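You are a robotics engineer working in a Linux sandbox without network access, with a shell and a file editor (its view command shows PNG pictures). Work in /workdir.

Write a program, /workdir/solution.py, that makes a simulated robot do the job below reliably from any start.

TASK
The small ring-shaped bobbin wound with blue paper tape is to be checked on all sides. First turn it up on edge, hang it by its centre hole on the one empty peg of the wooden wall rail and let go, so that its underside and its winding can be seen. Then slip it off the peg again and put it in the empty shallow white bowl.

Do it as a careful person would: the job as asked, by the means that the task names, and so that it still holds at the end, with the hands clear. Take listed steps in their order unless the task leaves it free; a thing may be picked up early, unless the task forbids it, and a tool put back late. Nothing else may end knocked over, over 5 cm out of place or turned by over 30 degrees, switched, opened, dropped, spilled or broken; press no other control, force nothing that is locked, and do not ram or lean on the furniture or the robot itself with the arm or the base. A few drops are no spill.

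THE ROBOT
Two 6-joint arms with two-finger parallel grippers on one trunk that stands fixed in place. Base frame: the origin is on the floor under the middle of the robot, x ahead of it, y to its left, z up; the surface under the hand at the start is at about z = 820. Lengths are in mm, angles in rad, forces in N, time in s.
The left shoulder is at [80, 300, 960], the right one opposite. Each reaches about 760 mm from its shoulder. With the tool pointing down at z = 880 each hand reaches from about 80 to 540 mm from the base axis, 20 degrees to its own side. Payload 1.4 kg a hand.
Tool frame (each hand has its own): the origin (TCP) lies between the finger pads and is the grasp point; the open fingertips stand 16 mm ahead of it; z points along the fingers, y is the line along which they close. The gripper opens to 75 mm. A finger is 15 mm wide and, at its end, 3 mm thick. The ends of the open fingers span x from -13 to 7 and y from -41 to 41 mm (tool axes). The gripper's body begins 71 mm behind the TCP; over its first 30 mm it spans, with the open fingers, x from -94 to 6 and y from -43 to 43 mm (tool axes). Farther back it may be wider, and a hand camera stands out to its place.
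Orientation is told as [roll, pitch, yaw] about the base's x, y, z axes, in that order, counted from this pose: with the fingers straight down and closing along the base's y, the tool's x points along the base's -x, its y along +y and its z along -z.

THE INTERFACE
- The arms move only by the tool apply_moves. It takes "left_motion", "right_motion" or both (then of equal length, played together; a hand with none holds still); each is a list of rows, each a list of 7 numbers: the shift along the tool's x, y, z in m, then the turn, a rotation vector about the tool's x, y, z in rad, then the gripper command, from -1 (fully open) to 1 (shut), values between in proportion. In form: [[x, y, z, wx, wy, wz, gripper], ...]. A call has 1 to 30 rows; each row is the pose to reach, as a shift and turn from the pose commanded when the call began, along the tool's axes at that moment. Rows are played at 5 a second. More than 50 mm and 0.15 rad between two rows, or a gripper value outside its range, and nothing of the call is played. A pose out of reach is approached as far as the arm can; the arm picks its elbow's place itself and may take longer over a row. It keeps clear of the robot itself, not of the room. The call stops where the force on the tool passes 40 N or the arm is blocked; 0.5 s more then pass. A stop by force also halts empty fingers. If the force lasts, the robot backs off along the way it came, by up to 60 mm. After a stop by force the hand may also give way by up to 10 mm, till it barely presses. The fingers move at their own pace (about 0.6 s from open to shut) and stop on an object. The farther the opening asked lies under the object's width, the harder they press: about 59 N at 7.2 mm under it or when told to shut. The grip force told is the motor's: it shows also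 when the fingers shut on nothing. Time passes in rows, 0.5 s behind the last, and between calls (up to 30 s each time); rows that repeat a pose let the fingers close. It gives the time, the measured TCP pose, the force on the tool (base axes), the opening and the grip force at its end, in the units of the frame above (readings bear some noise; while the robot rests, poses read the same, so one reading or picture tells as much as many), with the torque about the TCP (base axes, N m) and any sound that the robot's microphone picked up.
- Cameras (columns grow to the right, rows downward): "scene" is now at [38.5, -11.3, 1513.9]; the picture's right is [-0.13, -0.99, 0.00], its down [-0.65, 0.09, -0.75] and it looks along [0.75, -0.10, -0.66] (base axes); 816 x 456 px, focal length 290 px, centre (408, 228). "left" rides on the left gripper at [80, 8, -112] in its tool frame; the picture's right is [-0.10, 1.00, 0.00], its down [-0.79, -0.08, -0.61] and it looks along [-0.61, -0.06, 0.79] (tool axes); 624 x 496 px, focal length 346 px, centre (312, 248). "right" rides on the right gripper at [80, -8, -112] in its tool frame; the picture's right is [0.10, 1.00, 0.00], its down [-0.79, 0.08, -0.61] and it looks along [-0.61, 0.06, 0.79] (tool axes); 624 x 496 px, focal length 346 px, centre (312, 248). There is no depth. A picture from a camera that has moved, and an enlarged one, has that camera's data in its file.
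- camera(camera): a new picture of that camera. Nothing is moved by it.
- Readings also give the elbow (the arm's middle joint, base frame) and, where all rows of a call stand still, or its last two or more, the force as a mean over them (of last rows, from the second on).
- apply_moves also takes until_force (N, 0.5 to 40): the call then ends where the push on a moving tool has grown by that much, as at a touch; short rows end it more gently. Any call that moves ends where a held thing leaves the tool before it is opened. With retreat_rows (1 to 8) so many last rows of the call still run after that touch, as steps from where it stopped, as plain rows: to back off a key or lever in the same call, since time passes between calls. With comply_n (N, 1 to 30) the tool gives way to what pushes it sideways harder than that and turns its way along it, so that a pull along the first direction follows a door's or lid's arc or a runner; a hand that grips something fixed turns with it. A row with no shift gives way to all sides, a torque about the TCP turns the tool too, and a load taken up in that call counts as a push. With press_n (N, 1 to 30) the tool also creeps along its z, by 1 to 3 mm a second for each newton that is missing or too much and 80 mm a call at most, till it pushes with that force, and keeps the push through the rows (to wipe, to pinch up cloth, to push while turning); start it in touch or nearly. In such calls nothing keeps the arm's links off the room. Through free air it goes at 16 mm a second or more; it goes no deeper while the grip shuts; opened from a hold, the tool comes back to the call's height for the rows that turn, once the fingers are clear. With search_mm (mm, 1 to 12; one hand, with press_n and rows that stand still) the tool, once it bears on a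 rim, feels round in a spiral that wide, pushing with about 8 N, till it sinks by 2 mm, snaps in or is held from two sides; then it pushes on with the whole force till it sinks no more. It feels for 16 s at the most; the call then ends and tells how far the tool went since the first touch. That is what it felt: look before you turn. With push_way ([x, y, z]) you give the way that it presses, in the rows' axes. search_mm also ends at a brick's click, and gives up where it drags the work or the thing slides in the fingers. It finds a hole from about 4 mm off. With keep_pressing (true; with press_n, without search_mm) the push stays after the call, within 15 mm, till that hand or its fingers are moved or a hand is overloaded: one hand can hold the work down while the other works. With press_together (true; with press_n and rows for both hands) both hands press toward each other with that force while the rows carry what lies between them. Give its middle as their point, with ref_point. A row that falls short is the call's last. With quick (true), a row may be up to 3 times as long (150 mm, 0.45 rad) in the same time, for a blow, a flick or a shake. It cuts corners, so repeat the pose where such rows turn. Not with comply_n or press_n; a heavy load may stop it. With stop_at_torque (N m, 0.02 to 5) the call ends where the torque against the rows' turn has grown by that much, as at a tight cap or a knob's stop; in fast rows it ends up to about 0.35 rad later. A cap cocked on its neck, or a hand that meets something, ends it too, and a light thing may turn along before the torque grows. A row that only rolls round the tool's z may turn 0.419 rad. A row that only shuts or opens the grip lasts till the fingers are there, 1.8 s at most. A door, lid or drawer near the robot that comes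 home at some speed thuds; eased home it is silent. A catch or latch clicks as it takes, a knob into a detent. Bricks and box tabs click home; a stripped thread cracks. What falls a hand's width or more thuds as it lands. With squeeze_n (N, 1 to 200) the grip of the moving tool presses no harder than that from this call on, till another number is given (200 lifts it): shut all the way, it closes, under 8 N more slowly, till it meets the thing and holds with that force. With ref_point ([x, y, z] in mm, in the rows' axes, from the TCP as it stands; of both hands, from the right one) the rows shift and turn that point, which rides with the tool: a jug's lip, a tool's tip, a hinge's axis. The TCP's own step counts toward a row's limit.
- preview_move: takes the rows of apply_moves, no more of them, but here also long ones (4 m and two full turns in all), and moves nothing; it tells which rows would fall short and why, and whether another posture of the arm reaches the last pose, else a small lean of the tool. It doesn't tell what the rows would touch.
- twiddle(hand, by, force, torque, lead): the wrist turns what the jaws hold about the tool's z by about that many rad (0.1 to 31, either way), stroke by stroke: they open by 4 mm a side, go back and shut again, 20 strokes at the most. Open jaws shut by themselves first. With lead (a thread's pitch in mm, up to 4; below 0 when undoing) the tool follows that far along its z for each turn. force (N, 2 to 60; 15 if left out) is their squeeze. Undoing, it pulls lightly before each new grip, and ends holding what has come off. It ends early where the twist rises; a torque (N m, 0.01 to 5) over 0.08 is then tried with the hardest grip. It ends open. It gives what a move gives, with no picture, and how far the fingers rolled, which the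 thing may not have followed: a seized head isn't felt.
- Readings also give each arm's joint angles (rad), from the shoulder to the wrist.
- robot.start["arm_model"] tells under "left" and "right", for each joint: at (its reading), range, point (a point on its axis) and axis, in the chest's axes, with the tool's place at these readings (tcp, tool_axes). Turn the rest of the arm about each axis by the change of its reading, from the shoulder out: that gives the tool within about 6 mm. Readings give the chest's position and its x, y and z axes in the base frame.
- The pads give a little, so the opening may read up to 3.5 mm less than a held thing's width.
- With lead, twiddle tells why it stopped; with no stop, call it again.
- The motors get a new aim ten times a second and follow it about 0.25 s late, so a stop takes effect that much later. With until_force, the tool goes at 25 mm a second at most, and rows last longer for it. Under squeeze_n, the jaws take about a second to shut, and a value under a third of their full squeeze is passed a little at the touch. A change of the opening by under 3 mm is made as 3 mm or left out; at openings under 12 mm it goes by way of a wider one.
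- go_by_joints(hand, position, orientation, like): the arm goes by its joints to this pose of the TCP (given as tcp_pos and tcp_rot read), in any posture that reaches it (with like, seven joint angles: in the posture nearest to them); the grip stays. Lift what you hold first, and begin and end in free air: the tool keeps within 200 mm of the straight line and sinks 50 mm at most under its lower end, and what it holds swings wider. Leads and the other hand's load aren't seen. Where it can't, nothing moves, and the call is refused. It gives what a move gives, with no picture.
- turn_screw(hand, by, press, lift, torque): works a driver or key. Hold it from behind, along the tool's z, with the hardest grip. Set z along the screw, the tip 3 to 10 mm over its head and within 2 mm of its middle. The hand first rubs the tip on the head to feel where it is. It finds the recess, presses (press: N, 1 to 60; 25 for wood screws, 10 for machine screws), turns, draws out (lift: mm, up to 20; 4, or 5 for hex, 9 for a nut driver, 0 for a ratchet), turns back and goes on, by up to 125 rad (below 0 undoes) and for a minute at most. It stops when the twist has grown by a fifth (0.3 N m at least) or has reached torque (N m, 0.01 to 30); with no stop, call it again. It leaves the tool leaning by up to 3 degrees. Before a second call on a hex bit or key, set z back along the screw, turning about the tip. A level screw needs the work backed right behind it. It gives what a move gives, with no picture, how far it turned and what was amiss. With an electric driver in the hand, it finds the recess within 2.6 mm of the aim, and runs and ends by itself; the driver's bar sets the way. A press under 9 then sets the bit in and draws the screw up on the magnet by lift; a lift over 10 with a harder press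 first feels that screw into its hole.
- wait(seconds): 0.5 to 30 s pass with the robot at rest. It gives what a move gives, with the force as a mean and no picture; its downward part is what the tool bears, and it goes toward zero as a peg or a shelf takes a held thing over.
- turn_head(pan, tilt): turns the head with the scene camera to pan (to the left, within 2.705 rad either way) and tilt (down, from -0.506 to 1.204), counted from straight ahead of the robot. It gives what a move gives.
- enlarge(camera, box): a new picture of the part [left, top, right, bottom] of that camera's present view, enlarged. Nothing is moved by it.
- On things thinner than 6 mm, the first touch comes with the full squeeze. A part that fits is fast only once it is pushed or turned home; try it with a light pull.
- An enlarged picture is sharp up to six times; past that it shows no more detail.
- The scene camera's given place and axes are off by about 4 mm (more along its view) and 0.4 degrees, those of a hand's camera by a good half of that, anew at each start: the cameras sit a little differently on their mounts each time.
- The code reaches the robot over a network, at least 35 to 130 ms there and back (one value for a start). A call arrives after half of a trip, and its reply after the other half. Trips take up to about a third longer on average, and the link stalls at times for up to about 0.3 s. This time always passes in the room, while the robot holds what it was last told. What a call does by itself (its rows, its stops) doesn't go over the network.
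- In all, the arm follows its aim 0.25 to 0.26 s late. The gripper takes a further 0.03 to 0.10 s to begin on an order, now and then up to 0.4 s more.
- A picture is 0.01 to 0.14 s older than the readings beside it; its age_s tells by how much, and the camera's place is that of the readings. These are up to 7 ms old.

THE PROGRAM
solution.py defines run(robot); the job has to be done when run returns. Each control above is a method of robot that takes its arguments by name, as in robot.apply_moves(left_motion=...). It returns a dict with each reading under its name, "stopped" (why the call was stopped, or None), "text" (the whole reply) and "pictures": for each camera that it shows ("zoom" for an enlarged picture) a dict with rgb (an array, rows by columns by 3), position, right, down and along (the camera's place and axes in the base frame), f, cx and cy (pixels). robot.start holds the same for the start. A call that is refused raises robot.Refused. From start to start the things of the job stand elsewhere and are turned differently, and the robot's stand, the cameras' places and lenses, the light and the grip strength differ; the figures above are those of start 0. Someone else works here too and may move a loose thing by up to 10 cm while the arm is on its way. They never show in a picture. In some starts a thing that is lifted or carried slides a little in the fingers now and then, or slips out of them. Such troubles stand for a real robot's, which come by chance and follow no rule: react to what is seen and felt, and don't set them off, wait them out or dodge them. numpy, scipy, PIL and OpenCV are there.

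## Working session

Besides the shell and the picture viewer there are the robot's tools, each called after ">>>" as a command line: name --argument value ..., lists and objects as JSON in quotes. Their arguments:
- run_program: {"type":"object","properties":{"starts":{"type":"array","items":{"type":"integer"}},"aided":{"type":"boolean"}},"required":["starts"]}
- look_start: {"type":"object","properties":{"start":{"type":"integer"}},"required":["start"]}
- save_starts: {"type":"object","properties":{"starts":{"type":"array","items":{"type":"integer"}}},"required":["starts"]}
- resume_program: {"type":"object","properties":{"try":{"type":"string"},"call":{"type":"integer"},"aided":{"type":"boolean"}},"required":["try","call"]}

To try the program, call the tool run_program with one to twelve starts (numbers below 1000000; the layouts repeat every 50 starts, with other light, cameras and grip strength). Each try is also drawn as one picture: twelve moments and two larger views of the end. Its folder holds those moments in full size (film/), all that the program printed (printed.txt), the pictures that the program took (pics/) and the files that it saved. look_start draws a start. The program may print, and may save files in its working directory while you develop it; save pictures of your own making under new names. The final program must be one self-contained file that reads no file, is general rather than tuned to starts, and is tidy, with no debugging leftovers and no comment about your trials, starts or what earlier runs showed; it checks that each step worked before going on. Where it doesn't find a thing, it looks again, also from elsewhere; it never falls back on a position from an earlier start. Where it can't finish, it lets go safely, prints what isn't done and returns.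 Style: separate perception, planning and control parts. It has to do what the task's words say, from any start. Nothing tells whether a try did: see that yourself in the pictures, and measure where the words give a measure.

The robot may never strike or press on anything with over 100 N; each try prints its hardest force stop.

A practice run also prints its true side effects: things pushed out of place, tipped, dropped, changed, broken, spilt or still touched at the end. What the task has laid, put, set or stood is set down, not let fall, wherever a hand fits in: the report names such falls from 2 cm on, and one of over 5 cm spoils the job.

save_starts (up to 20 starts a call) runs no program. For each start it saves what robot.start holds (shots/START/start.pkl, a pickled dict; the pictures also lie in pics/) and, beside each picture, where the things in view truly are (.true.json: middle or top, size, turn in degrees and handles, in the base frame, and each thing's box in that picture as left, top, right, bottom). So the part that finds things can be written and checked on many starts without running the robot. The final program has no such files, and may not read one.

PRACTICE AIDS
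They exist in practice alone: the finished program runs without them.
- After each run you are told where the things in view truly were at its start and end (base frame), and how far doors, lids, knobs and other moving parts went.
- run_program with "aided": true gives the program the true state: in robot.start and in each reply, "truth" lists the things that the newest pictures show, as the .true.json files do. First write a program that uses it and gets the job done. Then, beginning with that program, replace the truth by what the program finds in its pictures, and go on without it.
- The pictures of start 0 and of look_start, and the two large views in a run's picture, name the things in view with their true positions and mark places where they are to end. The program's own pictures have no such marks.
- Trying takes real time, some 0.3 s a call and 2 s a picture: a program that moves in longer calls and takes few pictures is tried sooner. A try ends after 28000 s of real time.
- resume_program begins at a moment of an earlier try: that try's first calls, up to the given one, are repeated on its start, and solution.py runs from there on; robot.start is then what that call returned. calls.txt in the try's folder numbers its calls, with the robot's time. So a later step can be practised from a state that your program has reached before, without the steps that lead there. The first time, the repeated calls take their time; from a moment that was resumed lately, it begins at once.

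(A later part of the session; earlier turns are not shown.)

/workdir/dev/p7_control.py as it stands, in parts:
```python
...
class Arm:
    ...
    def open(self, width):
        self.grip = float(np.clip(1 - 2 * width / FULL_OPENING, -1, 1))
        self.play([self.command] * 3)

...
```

>>> run_program --starts '[31,32,34,35,37]' --aided true

```text
start 31: the program ran to its end; ended at 519 s after 216 calls; force stops 0; side effects: washi blue on the floor; washi blue was dropped, not set down; picture: runs/014_start31/film.png
truly, at the start (base frame, mm): paper tape roll middle [446.0, 166.0, 827.0], turned 179.0 degrees; fourth tape peg top [700.0, 345.0, 1119.0], turned -90.0 degrees; bead dish top [503.0, 3.0, 827.0], turned 103.0 degrees; stirring stick middle [375.0, -245.0, 821.0], turned -6.0 degrees; paint cup middle [395.0, -170.0, 851.0], turned -90.0 degrees; cotton rag middle [443.0, -427.0, 821.0], its own corners [[336.0, -330.0, 821.0], [344.0, -528.0, 821.0], [543.0, -520.0, 821.0], [535.0, -323.0, 821.0]], 100% lying open; yellow card leaf middle [315.0, 353.0, 764.0], turned to 158.0 degrees (shut 180.0, open 0.0); folded card middle [315.0, 350.0, 750.0], turned -95.0 degrees; seal embosser ram middle [596.0, 325.0, 771.0], slid to 0.0 (shut 0.0, open 6.0); green card leaf middle [310.0, 478.0, 764.0], turned to 158.0 degrees (shut 180.0, open 0.0); water jug middle [623.0, -289.0, 883.0], turned 70.0 degrees; folded card middle [310.0, 475.0, 750.0], turned -87.0 degrees; top right craft chest drawer middle [442.0, -359.0, 661.0], slid to 0.0 (shut 0.0, open 343.0); seal embosser lever middle [641.0, 323.0, 819.0], turned to -0.0 degrees (shut 0.0, open 24.0); seal embosser middle [615.0, 324.0, 776.0], turned -93.0 degrees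; card tag middle [160.0, 350.0, 750.0], turned -81.0 degrees
truly, at the end (base frame, mm): paper tape roll middle [413.0, 212.0, 7.0], turned 154.0 degrees; fourth tape peg top [700.0, 345.0, 1119.0], turned -90.0 degrees; bead dish top [503.0, 3.0, 827.0], turned 103.0 degrees; stirring stick middle [375.0, -245.0, 821.0], turned -6.0 degrees; paint cup middle [395.0, -170.0, 851.0], turned -90.0 degrees; cotton rag middle [443.0, -427.0, 821.0], its own corners [[336.0, -330.0, 821.0], [344.0, -528.0, 821.0], [543.0, -520.0, 821.0], [535.0, -323.0, 821.0]], 100% lying open; water jug middle [623.0, -289.0, 883.0], turned 70.0 degrees; yellow card leaf middle [315.0, 353.0, 764.0], turned to 158.0 degrees (shut 180.0, open 0.0); folded card middle [315.0, 350.0, 750.0], turned -95.0 degrees; green card leaf middle [310.0, 478.0, 764.0], turned to 158.0 degrees (shut 180.0, open 0.0); folded card middle [310.0, 475.0, 750.0], turned -87.0 degrees; seal embosser ram middle [596.0, 325.0, 771.0], slid to 0.0 (shut 0.0, open 6.0); water mister middle [680.0, -370.0, 878.0], turned -90.0 degrees; seal embosser lever middle [641.0, 323.0, 819.0], turned to -0.0 degrees (shut 0.0, open 24.0); mister pump head middle [680.0, -370.0, 884.0], turned -90.0 degrees; mister button middle [680.0, -370.0, 953.0], slid to -0.0 (shut 0.0, open 7.0)
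truly, parts that move: yellow card leaf turns from 180 (shut) to 0 (open) degrees: 158 at the start, 158 to 158 on the way, 158 at the end; seal embosser ram slides from 0 (shut) to 6 (open) mm: 0 at the start, 0 to 0 on the way, 0 at the end; green card leaf turns from 180 (shut) to 0 (open) degrees: 158 at the start, 158 to 158 on the way, 158 at the end; top right craft chest drawer slides from 0 (shut) to 343 (open) mm: 0 at the start, 0 to 0 on the way, 0 at the end; seal embosser lever turns from 0 (shut) to 24 (open) degrees: -0 at the start, -0 to -0 on the way, -0 at the end; top left craft chest drawer slides from 0 (shut) to 343 (open) mm: 0 at the start, 0 to 0 on the way, 0 at the end; mister button slides from 0 (shut) to 7 (open) mm: -0 at the start, -0 to -0 on the way, -0 at the end
fault ('drop', 'hang', 1, 0.3)
STOP injected drop
Setback: the bobbin is not in the fingers.
Setback: the bobbin lies out of reach.
Setback: the bobbin was not seen.
Setback: the bobbin was not seen.
Setback: the bobbin was not seen.
Setback: the bobbin was not seen.
Setback: the bobbin lies out of reach.
Setback: the bobbin was not seen.
Not done: the bobbin has not hung on the peg.
Not done: the bobbin was not seen to lie in the bowl.
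real 795 cpu 404

start 32: the program ran to its end; ended at 269 s after 128 calls; force stops 0; side effects: washi blue on the floor; washi blue was dropped, not set down; picture: runs/014_start32/film.png
truly, at the start (base frame, mm): paper tape roll middle [577.0, 121.0, 827.0], turned -8.0 degrees; fourth tape peg top [750.0, 345.0, 1119.0], turned -90.0 degrees; bead dish top [445.0, 47.0, 827.0], turned -68.0 degrees; stirring stick middle [460.0, -198.0, 821.0], turned -6.0 degrees; yellow card leaf middle [365.0, 353.0, 764.0], turned to 158.0 degrees (shut 180.0, open 0.0); folded card middle [365.0, 350.0, 750.0], turned -95.0 degrees; cotton rag middle [493.0, -427.0, 821.0], its own corners [[386.0, -330.0, 821.0], [394.0, -528.0, 821.0], [593.0, -520.0, 821.0], [585.0, -323.0, 821.0]], 100% lying open; paint cup middle [480.0, -123.0, 851.0], turned -90.0 degrees; green card leaf middle [360.0, 478.0, 764.0], turned to 158.0 degrees (shut 180.0, open 0.0); folded card middle [360.0, 475.0, 750.0], turned -87.0 degrees; card tag middle [210.0, 350.0, 750.0], turned -81.0 degrees; top right craft chest drawer middle [492.0, -359.0, 661.0], slid to 0.0 (shut 0.0, open 343.0); card tag middle [220.0, 435.0, 750.0], turned -94.0 degrees; bead dish middle [445.0, 47.0, 842.0], turned -68.0 degrees; water jug middle [673.0, -289.0, 883.0], turned 70.0 degrees; seal embosser middle [665.0, 324.0, 776.0], turned -93.0 degrees
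truly, at the end (base frame, mm): paper tape roll middle [402.0, 274.0, 22.0], turned -161.0 degrees; fourth tape peg top [750.0, 345.0, 1119.0], turned -90.0 degrees; bead dish top [445.0, 47.0, 827.0], turned -68.0 degrees; stirring stick middle [460.0, -198.0, 821.0], turned -6.0 degrees; cotton rag middle [493.0, -427.0, 821.0], its own corners [[386.0, -330.0, 821.0], [394.0, -528.0, 821.0], [593.0, -520.0, 821.0], [585.0, -323.0, 821.0]], 100% lying open; paint cup middle [480.0, -123.0, 851.0], turned -90.0 degrees; yellow card leaf middle [365.0, 353.0, 764.0], turned to 158.0 degrees (shut 180.0, open 0.0); folded card middle [365.0, 350.0, 750.0], turned -95.0 degrees; top right craft chest drawer middle [492.0, -359.0, 661.0], slid to 0.0 (shut 0.0, open 343.0); green card leaf middle [360.0, 478.0, 764.0], turned to 158.0 degrees (shut 180.0, open 0.0); folded card middle [360.0, 475.0, 750.0], turned -87.0 degrees; water jug middle [673.0, -289.0, 883.0], turned 70.0 degrees; card tag middle [210.0, 350.0, 750.0], turned -81.0 degrees; bead dish middle [445.0, 47.0, 842.0], turned -68.0 degrees; card tag middle [220.0, 435.0, 750.0], turned -94.0 degrees; seal embosser lever middle [691.0, 323.0, 819.0], turned to -0.0 degrees (shut 0.0, open 24.0)
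truly, parts that move: yellow card leaf turns from 180 (shut) to 0 (open) degrees: 158 at the start, 158 to 158 on the way, 158 at the end; green card leaf turns from 180 (shut) to 0 (open) degrees: 158 at the start, 158 to 158 on the way, 158 at the end; top right craft chest drawer slides from 0 (shut) to 343 (open) mm: 0 at the start, 0 to 0 on the way, 0 at the end; seal embosser lever turns from 0 (shut) to 24 (open) degrees: -0 at the start, -0 to -0 on the way, -0 at the end; seal embosser ram slides from 0 (shut) to 6 (open) mm: 0 at the start, 0 to 0 on the way, 0 at the end; top left craft chest drawer slides from 0 (shut) to 343 (open) mm: 0 at the start, 0 to 0 on the way, 0 at the end
fault ('drop', 'hang', 1, 0.5)
STOP injected drop
Setback: the bobbin is not in the fingers.
Setback: the bobbin lies out of reach.
Setback: the bobbin lies out of reach.
Setback: the bobbin lies out of reach.
Setback: the bobbin lies out of reach.
Setback: the bobbin lies out of reach.
Setback: the bobbin lies out of reach.
Setback: the bobbin lies out of reach.
Not done: the bobbin has not hung on the peg.
Not done: the bobbin was not seen to lie in the bowl.
real 393 cpu 183

start 34: the program ran to its end; ended at 308 s after 215 calls; force stops 0; side effects: washi blue was dropped, not set down; picture: runs/014_start34/film.png
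truly, at the start (base frame, mm): paper tape roll middle [408.0, 82.0, 827.0], turned -15.0 degrees; fourth tape peg top [800.0, 345.0, 1119.0], turned -90.0 degrees; bead dish top [570.0, 31.0, 827.0], turned 64.0 degrees; yellow card leaf middle [415.0, 353.0, 764.0], turned to 158.0 degrees (shut 180.0, open 0.0); folded card middle [415.0, 350.0, 750.0], turned -95.0 degrees; stirring stick middle [510.0, -192.0, 821.0], turned -6.0 degrees; card tag middle [260.0, 350.0, 750.0], turned -81.0 degrees; cotton rag middle [543.0, -427.0, 821.0], its own corners [[436.0, -330.0, 821.0], [444.0, -528.0, 821.0], [643.0, -520.0, 821.0], [635.0, -323.0, 821.0]], 100% lying open; green card leaf middle [410.0, 478.0, 764.0], turned to 158.0 degrees (shut 180.0, open 0.0); folded card middle [410.0, 475.0, 750.0], turned -87.0 degrees; card tag middle [270.0, 435.0, 750.0], turned -94.0 degrees; paint cup middle [530.0, -117.0, 851.0], turned -90.0 degrees; top right craft chest drawer middle [542.0, -359.0, 661.0], slid to 0.0 (shut 0.0, open 343.0); ink pad lid middle [485.0, 585.0, 762.0], turned -78.0 degrees; ink pad middle [485.0, 585.0, 756.0], turned -78.0 degrees; bead dish middle [570.0, 31.0, 842.0], turned 64.0 degrees
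truly, at the end (base frame, mm): paper tape roll middle [740.0, 378.0, 765.0], turned 77.0 degrees; fourth tape peg top [800.0, 345.0, 1119.0], turned -90.0 degrees; bead dish top [570.0, 31.0, 827.0], turned 64.0 degrees; stirring stick middle [510.0, -192.0, 821.0], turned -6.0 degrees; cotton rag middle [543.0, -427.0, 821.0], its own corners [[436.0, -330.0, 821.0], [444.0, -528.0, 821.0], [643.0, -520.0, 821.0], [635.0, -323.0, 821.0]], 100% lying open; yellow card leaf middle [415.0, 353.0, 764.0], turned to 158.0 degrees (shut 180.0, open 0.0); folded card middle [415.0, 350.0, 750.0], turned -95.0 degrees; paint cup middle [530.0, -117.0, 851.0], turned -90.0 degrees; green card leaf middle [410.0, 478.0, 764.0], turned to 158.0 degrees (shut 180.0, open 0.0); card tag middle [260.0, 350.0, 750.0], turned -81.0 degrees; folded card middle [410.0, 475.0, 750.0], turned -87.0 degrees; top right craft chest drawer middle [542.0, -359.0, 661.0], slid to 0.0 (shut 0.0, open 343.0); card tag middle [270.0, 435.0, 750.0], turned -94.0 degrees; card tag middle [265.0, 515.0, 750.0], turned -84.0 degrees; water jug middle [723.0, -289.0, 883.0], turned 70.0 degrees; ink pad lid middle [485.0, 585.0, 762.0], turned -78.0 degrees
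truly, parts that move: yellow card leaf turns from 180 (shut) to 0 (open) degrees: 158 at the start, 158 to 158 on the way, 158 at the end; green card leaf turns from 180 (shut) to 0 (open) degrees: 158 at the start, 158 to 158 on the way, 158 at the end; top right craft chest drawer slides from 0 (shut) to 343 (open) mm: 0 at the start, 0 to 0 on the way, 0 at the end; seal embosser ram slides from 0 (shut) to 6 (open) mm: 0 at the start, 0 to 0 on the way, 0 at the end; top left craft chest drawer slides from 0 (shut) to 343 (open) mm: 0 at the start, 0 to 0 on the way, 0 at the end; seal embosser lever turns from 0 (shut) to 24 (open) degrees: -0 at the start, -0 to -0 on the way, -0 at the end; corner rounder lever turns from 0 (shut) to 24 (open) degrees: -0 at the start, -0 to -0 on the way, -0 at the end; tag hole punch lever turns from 0 (shut) to 24 (open) degrees: -0 at the start, -0 to -0 on the way, -0 at the end
fault ('drop', 'hang', 1, 0.95)
STOP injected drop
Setback: the bobbin is not in the fingers.
Setback: the arm did not get to its place.
Setback: the bobbin is not between the fingers.
Setback: the bobbin is not between the fingers.
Setback: the bobbin is not between the fingers.
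Setback: the bobbin is not between the fingers.
Setback: the bobbin is not between the fingers.
Setback: the bobbin is not between the fingers.
Not done: the bobbin has not hung on the peg.
Not done: the bobbin was not seen to lie in the bowl.
real 309 cpu 60

start 35: the program ran to its end; ended at 168 s after 126 calls; force stops 0; side effects: none; picture: runs/014_start35/film.png
truly, at the start (base frame, mm): paper tape roll middle [508.0, 127.0, 827.0], turned 26.0 degrees; fourth tape peg top [750.0, 345.0, 1119.0], turned -90.0 degrees; bead dish top [549.0, -23.0, 827.0], turned -151.0 degrees; stirring stick middle [422.0, -245.0, 821.0], turned -6.0 degrees; yellow card leaf middle [365.0, 353.0, 764.0], turned to 158.0 degrees (shut 180.0, open 0.0); paint cup middle [442.0, -170.0, 851.0], turned -90.0 degrees; folded card middle [365.0, 350.0, 750.0], turned -95.0 degrees; cotton rag middle [493.0, -427.0, 821.0], its own corners [[386.0, -330.0, 821.0], [394.0, -528.0, 821.0], [593.0, -520.0, 821.0], [585.0, -323.0, 821.0]], 100% lying open; green card leaf middle [360.0, 478.0, 764.0], turned to 158.0 degrees (shut 180.0, open 0.0); folded card middle [360.0, 475.0, 750.0], turned -87.0 degrees; card tag middle [210.0, 350.0, 750.0], turned -81.0 degrees; top right craft chest drawer middle [492.0, -359.0, 661.0], slid to 0.0 (shut 0.0, open 343.0); card tag middle [220.0, 435.0, 750.0], turned -94.0 degrees; seal embosser ram middle [646.0, 325.0, 771.0], slid to 0.0 (shut 0.0, open 6.0); water jug middle [673.0, -289.0, 883.0], turned 70.0 degrees; seal embosser middle [665.0, 324.0, 776.0], turned -93.0 degrees
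truly, at the end (base frame, mm): paper tape roll middle [547.0, -19.0, 834.0], turned 22.0 degrees; fourth tape peg top [750.0, 345.0, 1119.0], turned -90.0 degrees; bead dish top [549.0, -23.0, 827.0], turned -151.0 degrees; stirring stick middle [422.0, -245.0, 821.0], turned -6.0 degrees; paint cup middle [442.0, -170.0, 851.0], turned -90.0 degrees; cotton rag middle [493.0, -427.0, 821.0], its own corners [[386.0, -330.0, 821.0], [394.0, -528.0, 821.0], [593.0, -520.0, 821.0], [585.0, -323.0, 821.0]], 100% lying open; yellow card leaf middle [365.0, 353.0, 764.0], turned to 158.0 degrees (shut 180.0, open 0.0); folded card middle [365.0, 350.0, 750.0], turned -95.0 degrees; top right craft chest drawer middle [492.0, -359.0, 661.0], slid to 0.0 (shut 0.0, open 343.0); green card leaf middle [360.0, 478.0, 764.0], turned to 158.0 degrees (shut 180.0, open 0.0); folded card middle [360.0, 475.0, 750.0], turned -87.0 degrees; water jug middle [673.0, -289.0, 883.0], turned 70.0 degrees; card tag middle [210.0, 350.0, 750.0], turned -81.0 degrees; card tag middle [220.0, 435.0, 750.0], turned -94.0 degrees; bead dish middle [549.0, -23.0, 842.0], turned -151.0 degrees; seal embosser lever middle [691.0, 323.0, 819.0], turned to -0.0 degrees (shut 0.0, open 24.0)
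truly, parts that move: yellow card leaf turns from 180 (shut) to 0 (open) degrees: 158 at the start, 158 to 158 on the way, 158 at the end; green card leaf turns from 180 (shut) to 0 (open) degrees: 158 at the start, 158 to 158 on the way, 158 at the end; top right craft chest drawer slides from 0 (shut) to 343 (open) mm: 0 at the start, 0 to 0 on the way, 0 at the end; seal embosser ram slides from 0 (shut) to 6 (open) mm: 0 at the start, 0 to 0 on the way, 0 at the end; seal embosser lever turns from 0 (shut) to 24 (open) degrees: -0 at the start, -0 to -0 on the way, -0 at the end; top left craft chest drawer slides from 0 (shut) to 343 (open) mm: 0 at the start, 0 to 0 on the way, 0 at the end; corner rounder lever turns from 0 (shut) to 24 (open) degrees: -0 at the start, -0 to -0 on the way, -0 at the end
fault ('drop', 'put_in_bowl', 0, 0.45)
STOP injected drop
Setback: the bobbin is not in the fingers.
Done: the bobbin has hung on the peg and now lies in the bowl.
real 193 cpu 34

start 37: the program ran to its end; ended at 144 s after 105 calls; force stops 0; side effects: none; picture: runs/014_start37/film.png
truly, at the start (base frame, mm): paper tape roll middle [515.0, 136.0, 827.0], turned 75.0 degrees; fourth tape peg top [800.0, 395.0, 1119.0], turned -90.0 degrees; bead dish top [566.0, 10.0, 827.0], turned -26.0 degrees; yellow card leaf middle [415.0, 403.0, 764.0], turned to 158.0 degrees (shut 180.0, open 0.0); folded card middle [415.0, 400.0, 750.0], turned -95.0 degrees; cotton rag middle [543.0, -377.0, 821.0], its own corners [[436.0, -280.0, 821.0], [444.0, -478.0, 821.0], [643.0, -470.0, 821.0], [635.0, -273.0, 821.0]], 100% lying open; stirring stick middle [567.0, -195.0, 821.0], turned -6.0 degrees; card tag middle [260.0, 400.0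, 750.0], turned -81.0 degrees; green card leaf middle [410.0, 528.0, 764.0], turned to 158.0 degrees (shut 180.0, open 0.0); paint cup middle [587.0, -120.0, 851.0], turned -90.0 degrees; folded card middle [410.0, 525.0, 750.0], turned -87.0 degrees; card tag middle [270.0, 485.0, 750.0], turned -94.0 degrees; top right craft chest drawer middle [542.0, -309.0, 661.0], slid to 0.0 (shut 0.0, open 343.0); bead dish middle [566.0, 10.0, 842.0], turned -26.0 degrees; water jug middle [723.0, -239.0, 883.0], turned 70.0 degrees; seal embosser middle [715.0, 374.0, 776.0], turned -93.0 degrees
truly, at the end (base frame, mm): paper tape roll middle [563.0, 13.0, 834.0], turned -20.0 degrees; fourth tape peg top [800.0, 395.0, 1119.0], turned -90.0 degrees; bead dish top [566.0, 10.0, 827.0], turned -26.0 degrees; cotton rag middle [543.0, -377.0, 821.0], its own corners [[436.0, -280.0, 821.0], [444.0, -478.0, 821.0], [643.0, -470.0, 821.0], [635.0, -273.0, 821.0]], 100% lying open; stirring stick middle [567.0, -195.0, 821.0], turned -6.0 degrees; yellow card leaf middle [415.0, 403.0, 764.0], turned to 158.0 degrees (shut 180.0, open 0.0); folded card middle [415.0, 400.0, 750.0], turned -95.0 degrees; paint cup middle [587.0, -120.0, 851.0], turned -90.0 degrees; top right craft chest drawer middle [542.0, -309.0, 661.0], slid to 0.0 (shut 0.0, open 343.0); card tag middle [260.0, 400.0, 750.0], turned -81.0 degrees; green card leaf middle [410.0, 528.0, 764.0], turned to 158.0 degrees (shut 180.0, open 0.0); folded card middle [410.0, 525.0, 750.0], turned -87.0 degrees; card tag middle [270.0, 485.0, 750.0], turned -94.0 degrees; water jug middle [723.0, -239.0, 883.0], turned 70.0 degrees; bead dish middle [566.0, 10.0, 842.0], turned -26.0 degrees; card tag middle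 [265.0, 565.0, 750.0], turned -84.0 degrees
truly, parts that move: yellow card leaf turns from 180 (shut) to 0 (open) degrees: 158 at the start, 158 to 158 on the way, 158 at the end; green card leaf turns from 180 (shut) to 0 (open) degrees: 158 at the start, 158 to 158 on the way, 158 at the end; top right craft chest drawer slides from 0 (shut) to 343 (open) mm: 0 at the start, 0 to 0 on the way, 0 at the end; seal embosser lever turns from 0 (shut) to 24 (open) degrees: -0 at the start, -0 to -0 on the way, -0 at the end; top left craft chest drawer slides from 0 (shut) to 343 (open) mm: 0 at the start, 0 to 0 on the way, 0 at the end; corner rounder lever turns from 0 (shut) to 24 (open) degrees: -0 at the start, -0 to -0 on the way, -0 at the end; seal embosser ram slides from 0 (shut) to 6 (open) mm: 0 at the start, 0 to 0 on the way, 0 at the end
fault ('drop', 'put_in_bowl', 0, 0.55)
STOP injected drop
Setback: the bobbin is not in the fingers.
Done: the bobbin has hung on the peg and now lies in the bowl.
real 161 cpu 25
```

```bash
cd /workdir; for s in 34 35; do echo == $s; sed -n '/injected drop/,$p' runs/014_start$s/dev.txt | cut -c1-130 | head -24; done; python3 - <<'E'
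import json
L=[json.loads(l) for l in open('runs/014_start34/log.jsonl')]
for l in L[28:75]:
    if l['name']=='apply_moves': r=l['r'];print(l['n'],r['left_tcp_pos'],r['left_tcp_rot'],r['left_ft_force'])
E
ls runs/014_start34/pics | grep left.png | sed -n '5,14p' | tr '\n' ' '
```

```text
== 34
   STOP injected drop
Setback: the bobbin is not in the fingers.
head bowl [574.1  30.1 860.7]
head bobbin [738.3 373.4 767.1] [0.  0.3 0.9]
[37] 740,378,765/19 lying [1.8 3.8 7.4] 0.98
[39] 740,378,765/19 lying [ 0.2  0.8 -0.4] 0.97
Setback: the arm did not get to its place.
head bowl [574.   30.1 860.7]
head bobbin [739.8 373.8 765.8] [0.  0.3 0.9]
[56] 741,378,765/19 lying [0.7 0.7 8.5] 0.98
[58] 741,378,765/19 lying [ 0.2  0.1 -0.6] 0.98
[62] 741,378,765/19 lying [ 1.1  1.2 -1.5] 0.79
pick off [-1.9  1.5 -5.7] 46
[66] 741,378,765/19 lying [-0.1  2.  -1.1] 0.74
pick off [-1.7  1.4 -4.4] 46
[70] 740,378,765/19 lying [7.6 2.7 1.8] 0.93
pick off [ 0.9  1.3 -4. ] 46
Setback: the bobbin is not between the fingers.
head bowl [574.   30.1 860.7]
head bobbin [741.1 374.7 764.2] [0.  0.3 0.9]
[84] 740,378,765/19 lying [-0.9  0.1 10. ] 0.98
[86] 740,378,765/19 lying [ 0.3  0.6 -0.6] 0.98
[90] 740,378,765/19 lying [ 1.2  1.1 -2.1] 0.84
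pick off [ 0.6  1.4 -4.2] 46
== 35
   STOP injected drop
Setback: the bobbin is not in the fingers.
head bowl [548.5 -25.5 865.8]
head bobbin [636.5 143.5 838.3] [ 0. -0.  1.]
[87] 646,148,827/0 dish 549,-23,842/0 lying [-1.8 -5.2  9.3] 0.97
[89] 646,148,827/0 dish 549,-23,842/0 lying [ 0.2 -0.9 -0.6] 0.98
[93] 646,148,827/0 dish 549,-23,842/0 lying [ 1.1  0.4 -0.5] 0.97
pick off [ 1.3  1.2 -0.8] 34
[96] 645,146,851/1 dish 549,-23,842/0 0.91 held [-2.8 -0.1 15. ] 34 12.6 42.6 
[100] 549,-14,896/1 dish 549,-23,842/0 0.92 held [-2.8 -0.2 15.3] 34 12.4 42.6 bowl [-2.4 -8.7  8.3] [-0.1  0.1 -0.1] 0.83 140
[103] 544,-21,879/1 dish 549,-23,842/0 0.87 held [-3.3 -0.3 16.2] 32 11.6 42.6 bowl [1.6 2.  1.3] [-0.2 -0.1  0. ] 0.85 130
bowl off [1.9 0.9 2.6] 34
[107] 547,-21,845/0 dish 549,-23,842/0 bowl [ 0.1 -0.  -1.9] [0.6 0.  0. ] 0.74 114
bowl off [-0.7  0.4 -4.8] 34
[110] 547,-19,839/1 dish 549,-23,842/0 bowl [-0.3 -0.3 -0. ] [-0.1  0.2 -0. ] 0.78 102
bowl off [-0.7 -1.2  0.3] 34
head bowl [549.3 -25.2 866.7]
head bobbin [536.1 -20.3 849.2] [ 0. -0. -1.]
Done: the bobbin has hung on the peg and now lies in the bowl.
34 [698.1, 368.9, 939.5] [-0.414, -0.798, 0.628] [-8.4, -1.6, -1.8]
35 [721.6, 371.4, 848.9] [-0.408, -0.793, 0.623] [-6.5, -0.9, 0.4]
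36 [724.0, 372.1, 850.2] [-0.412, -0.798, 0.627] [-5.0, -0.8, 0.4]
38 [730.2, 375.9, 812.3] [-0.419, -0.793, 0.642] [-9.7, -1.7, 0.9]
40 [737.6, 374.6, 796.6] [-0.459, -0.824, 0.661] [-8.9, -1.4, 4.5]
41 [738.2, 376.1, 795.6] [-0.457, -0.827, 0.668] [-2.6, -0.9, 4.8]
42 [736.2, 375.4, 788.9] [-0.457, -0.82, 0.665] [-3.7, -1.7, 4.0]
43 [732.3, 377.4, 781.6] [-0.434, -0.804, 0.656] [-1.3, -1.1, 3.2]
44 [728.4, 379.9, 810.9] [-0.419, -0.782, 0.648] [5.5, 1.2, -1.4]
45 [691.9, 377.8, 926.9] [-0.393, -0.761, 0.639] [-1.3, -1.1, -3.2]
46 [400.0, 322.5, 981.0] [0.007, -0.656, 0.012] [3.3, 0.8, 0.0]
53 [700.1, 373.3, 939.6] [-0.44, -0.798, 0.658] [-8.1, -1.8, -2.7]
54 [723.7, 373.3, 850.2] [-0.436, -0.789, 0.653] [-9.2, -2.3, -0.5]
55 [726.4, 373.2, 852.4] [-0.447, -0.803, 0.66] [0.4, 0.0, 1.1]
57 [732.0, 373.7, 811.2] [-0.438, -0.801, 0.655] [-6.9, -0.4, 1.0]
59 [735.4, 373.0, 789.4] [-0.445, -0.81, 0.653] [-9.6, -1.3, 2.3]
60 [737.0, 374.6, 785.9] [-0.454, -0.822, 0.662] [-3.0, 0.0, 2.0]
61 [736.0, 373.7, 785.8] [-0.445, -0.813, 0.656] [-3.7, -0.5, 1.8]
63 [735.6, 376.3, 783.9] [-0.409, -0.771, 0.627] [-11.9, -1.9, 3.1]
64 [736.3, 376.5, 783.7] [-0.412, -0.771, 0.625] [-3.0, -1.2, 2.7]
65 [736.0, 376.2, 783.5] [-0.414, -0.773, 0.623] [0.4, -0.5, 1.8]
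67 [742.9, 378.2, 793.2] [-0.429, -0.779, 0.623] [-13.3, -3.7, 3.3]
68 [737.7, 377.6, 781.0] [-0.417, -0.742, 0.609] [8.9, 1.2, -0.8]
69 [740.2, 378.4, 784.1] [-0.419, -0.752, 0.611] [5.9, 0.8, 1.6]
71 [737.1, 378.6, 782.3] [-0.41, -0.742, 0.606] [2.4, 0.0, 3.6]
72 [732.5, 378.7, 817.2] [-0.396, -0.728, 0.599] [-0.2, -0.2, -0.8]
73 [683.8, 373.1, 936.2] [-0.384, -0.716, 0.589] [10.3, 0.9, 1.9]
74 [401.4, 320.0, 980.1] [0.01, -0.658, 0.002] [3.9, 1.3, 1.6]
022_left.png 026_left.png 043_left.png 046_left.png 067_left.png 070_left.png 074_left.png 079_left.png 084_left.png 100_left.png 
```

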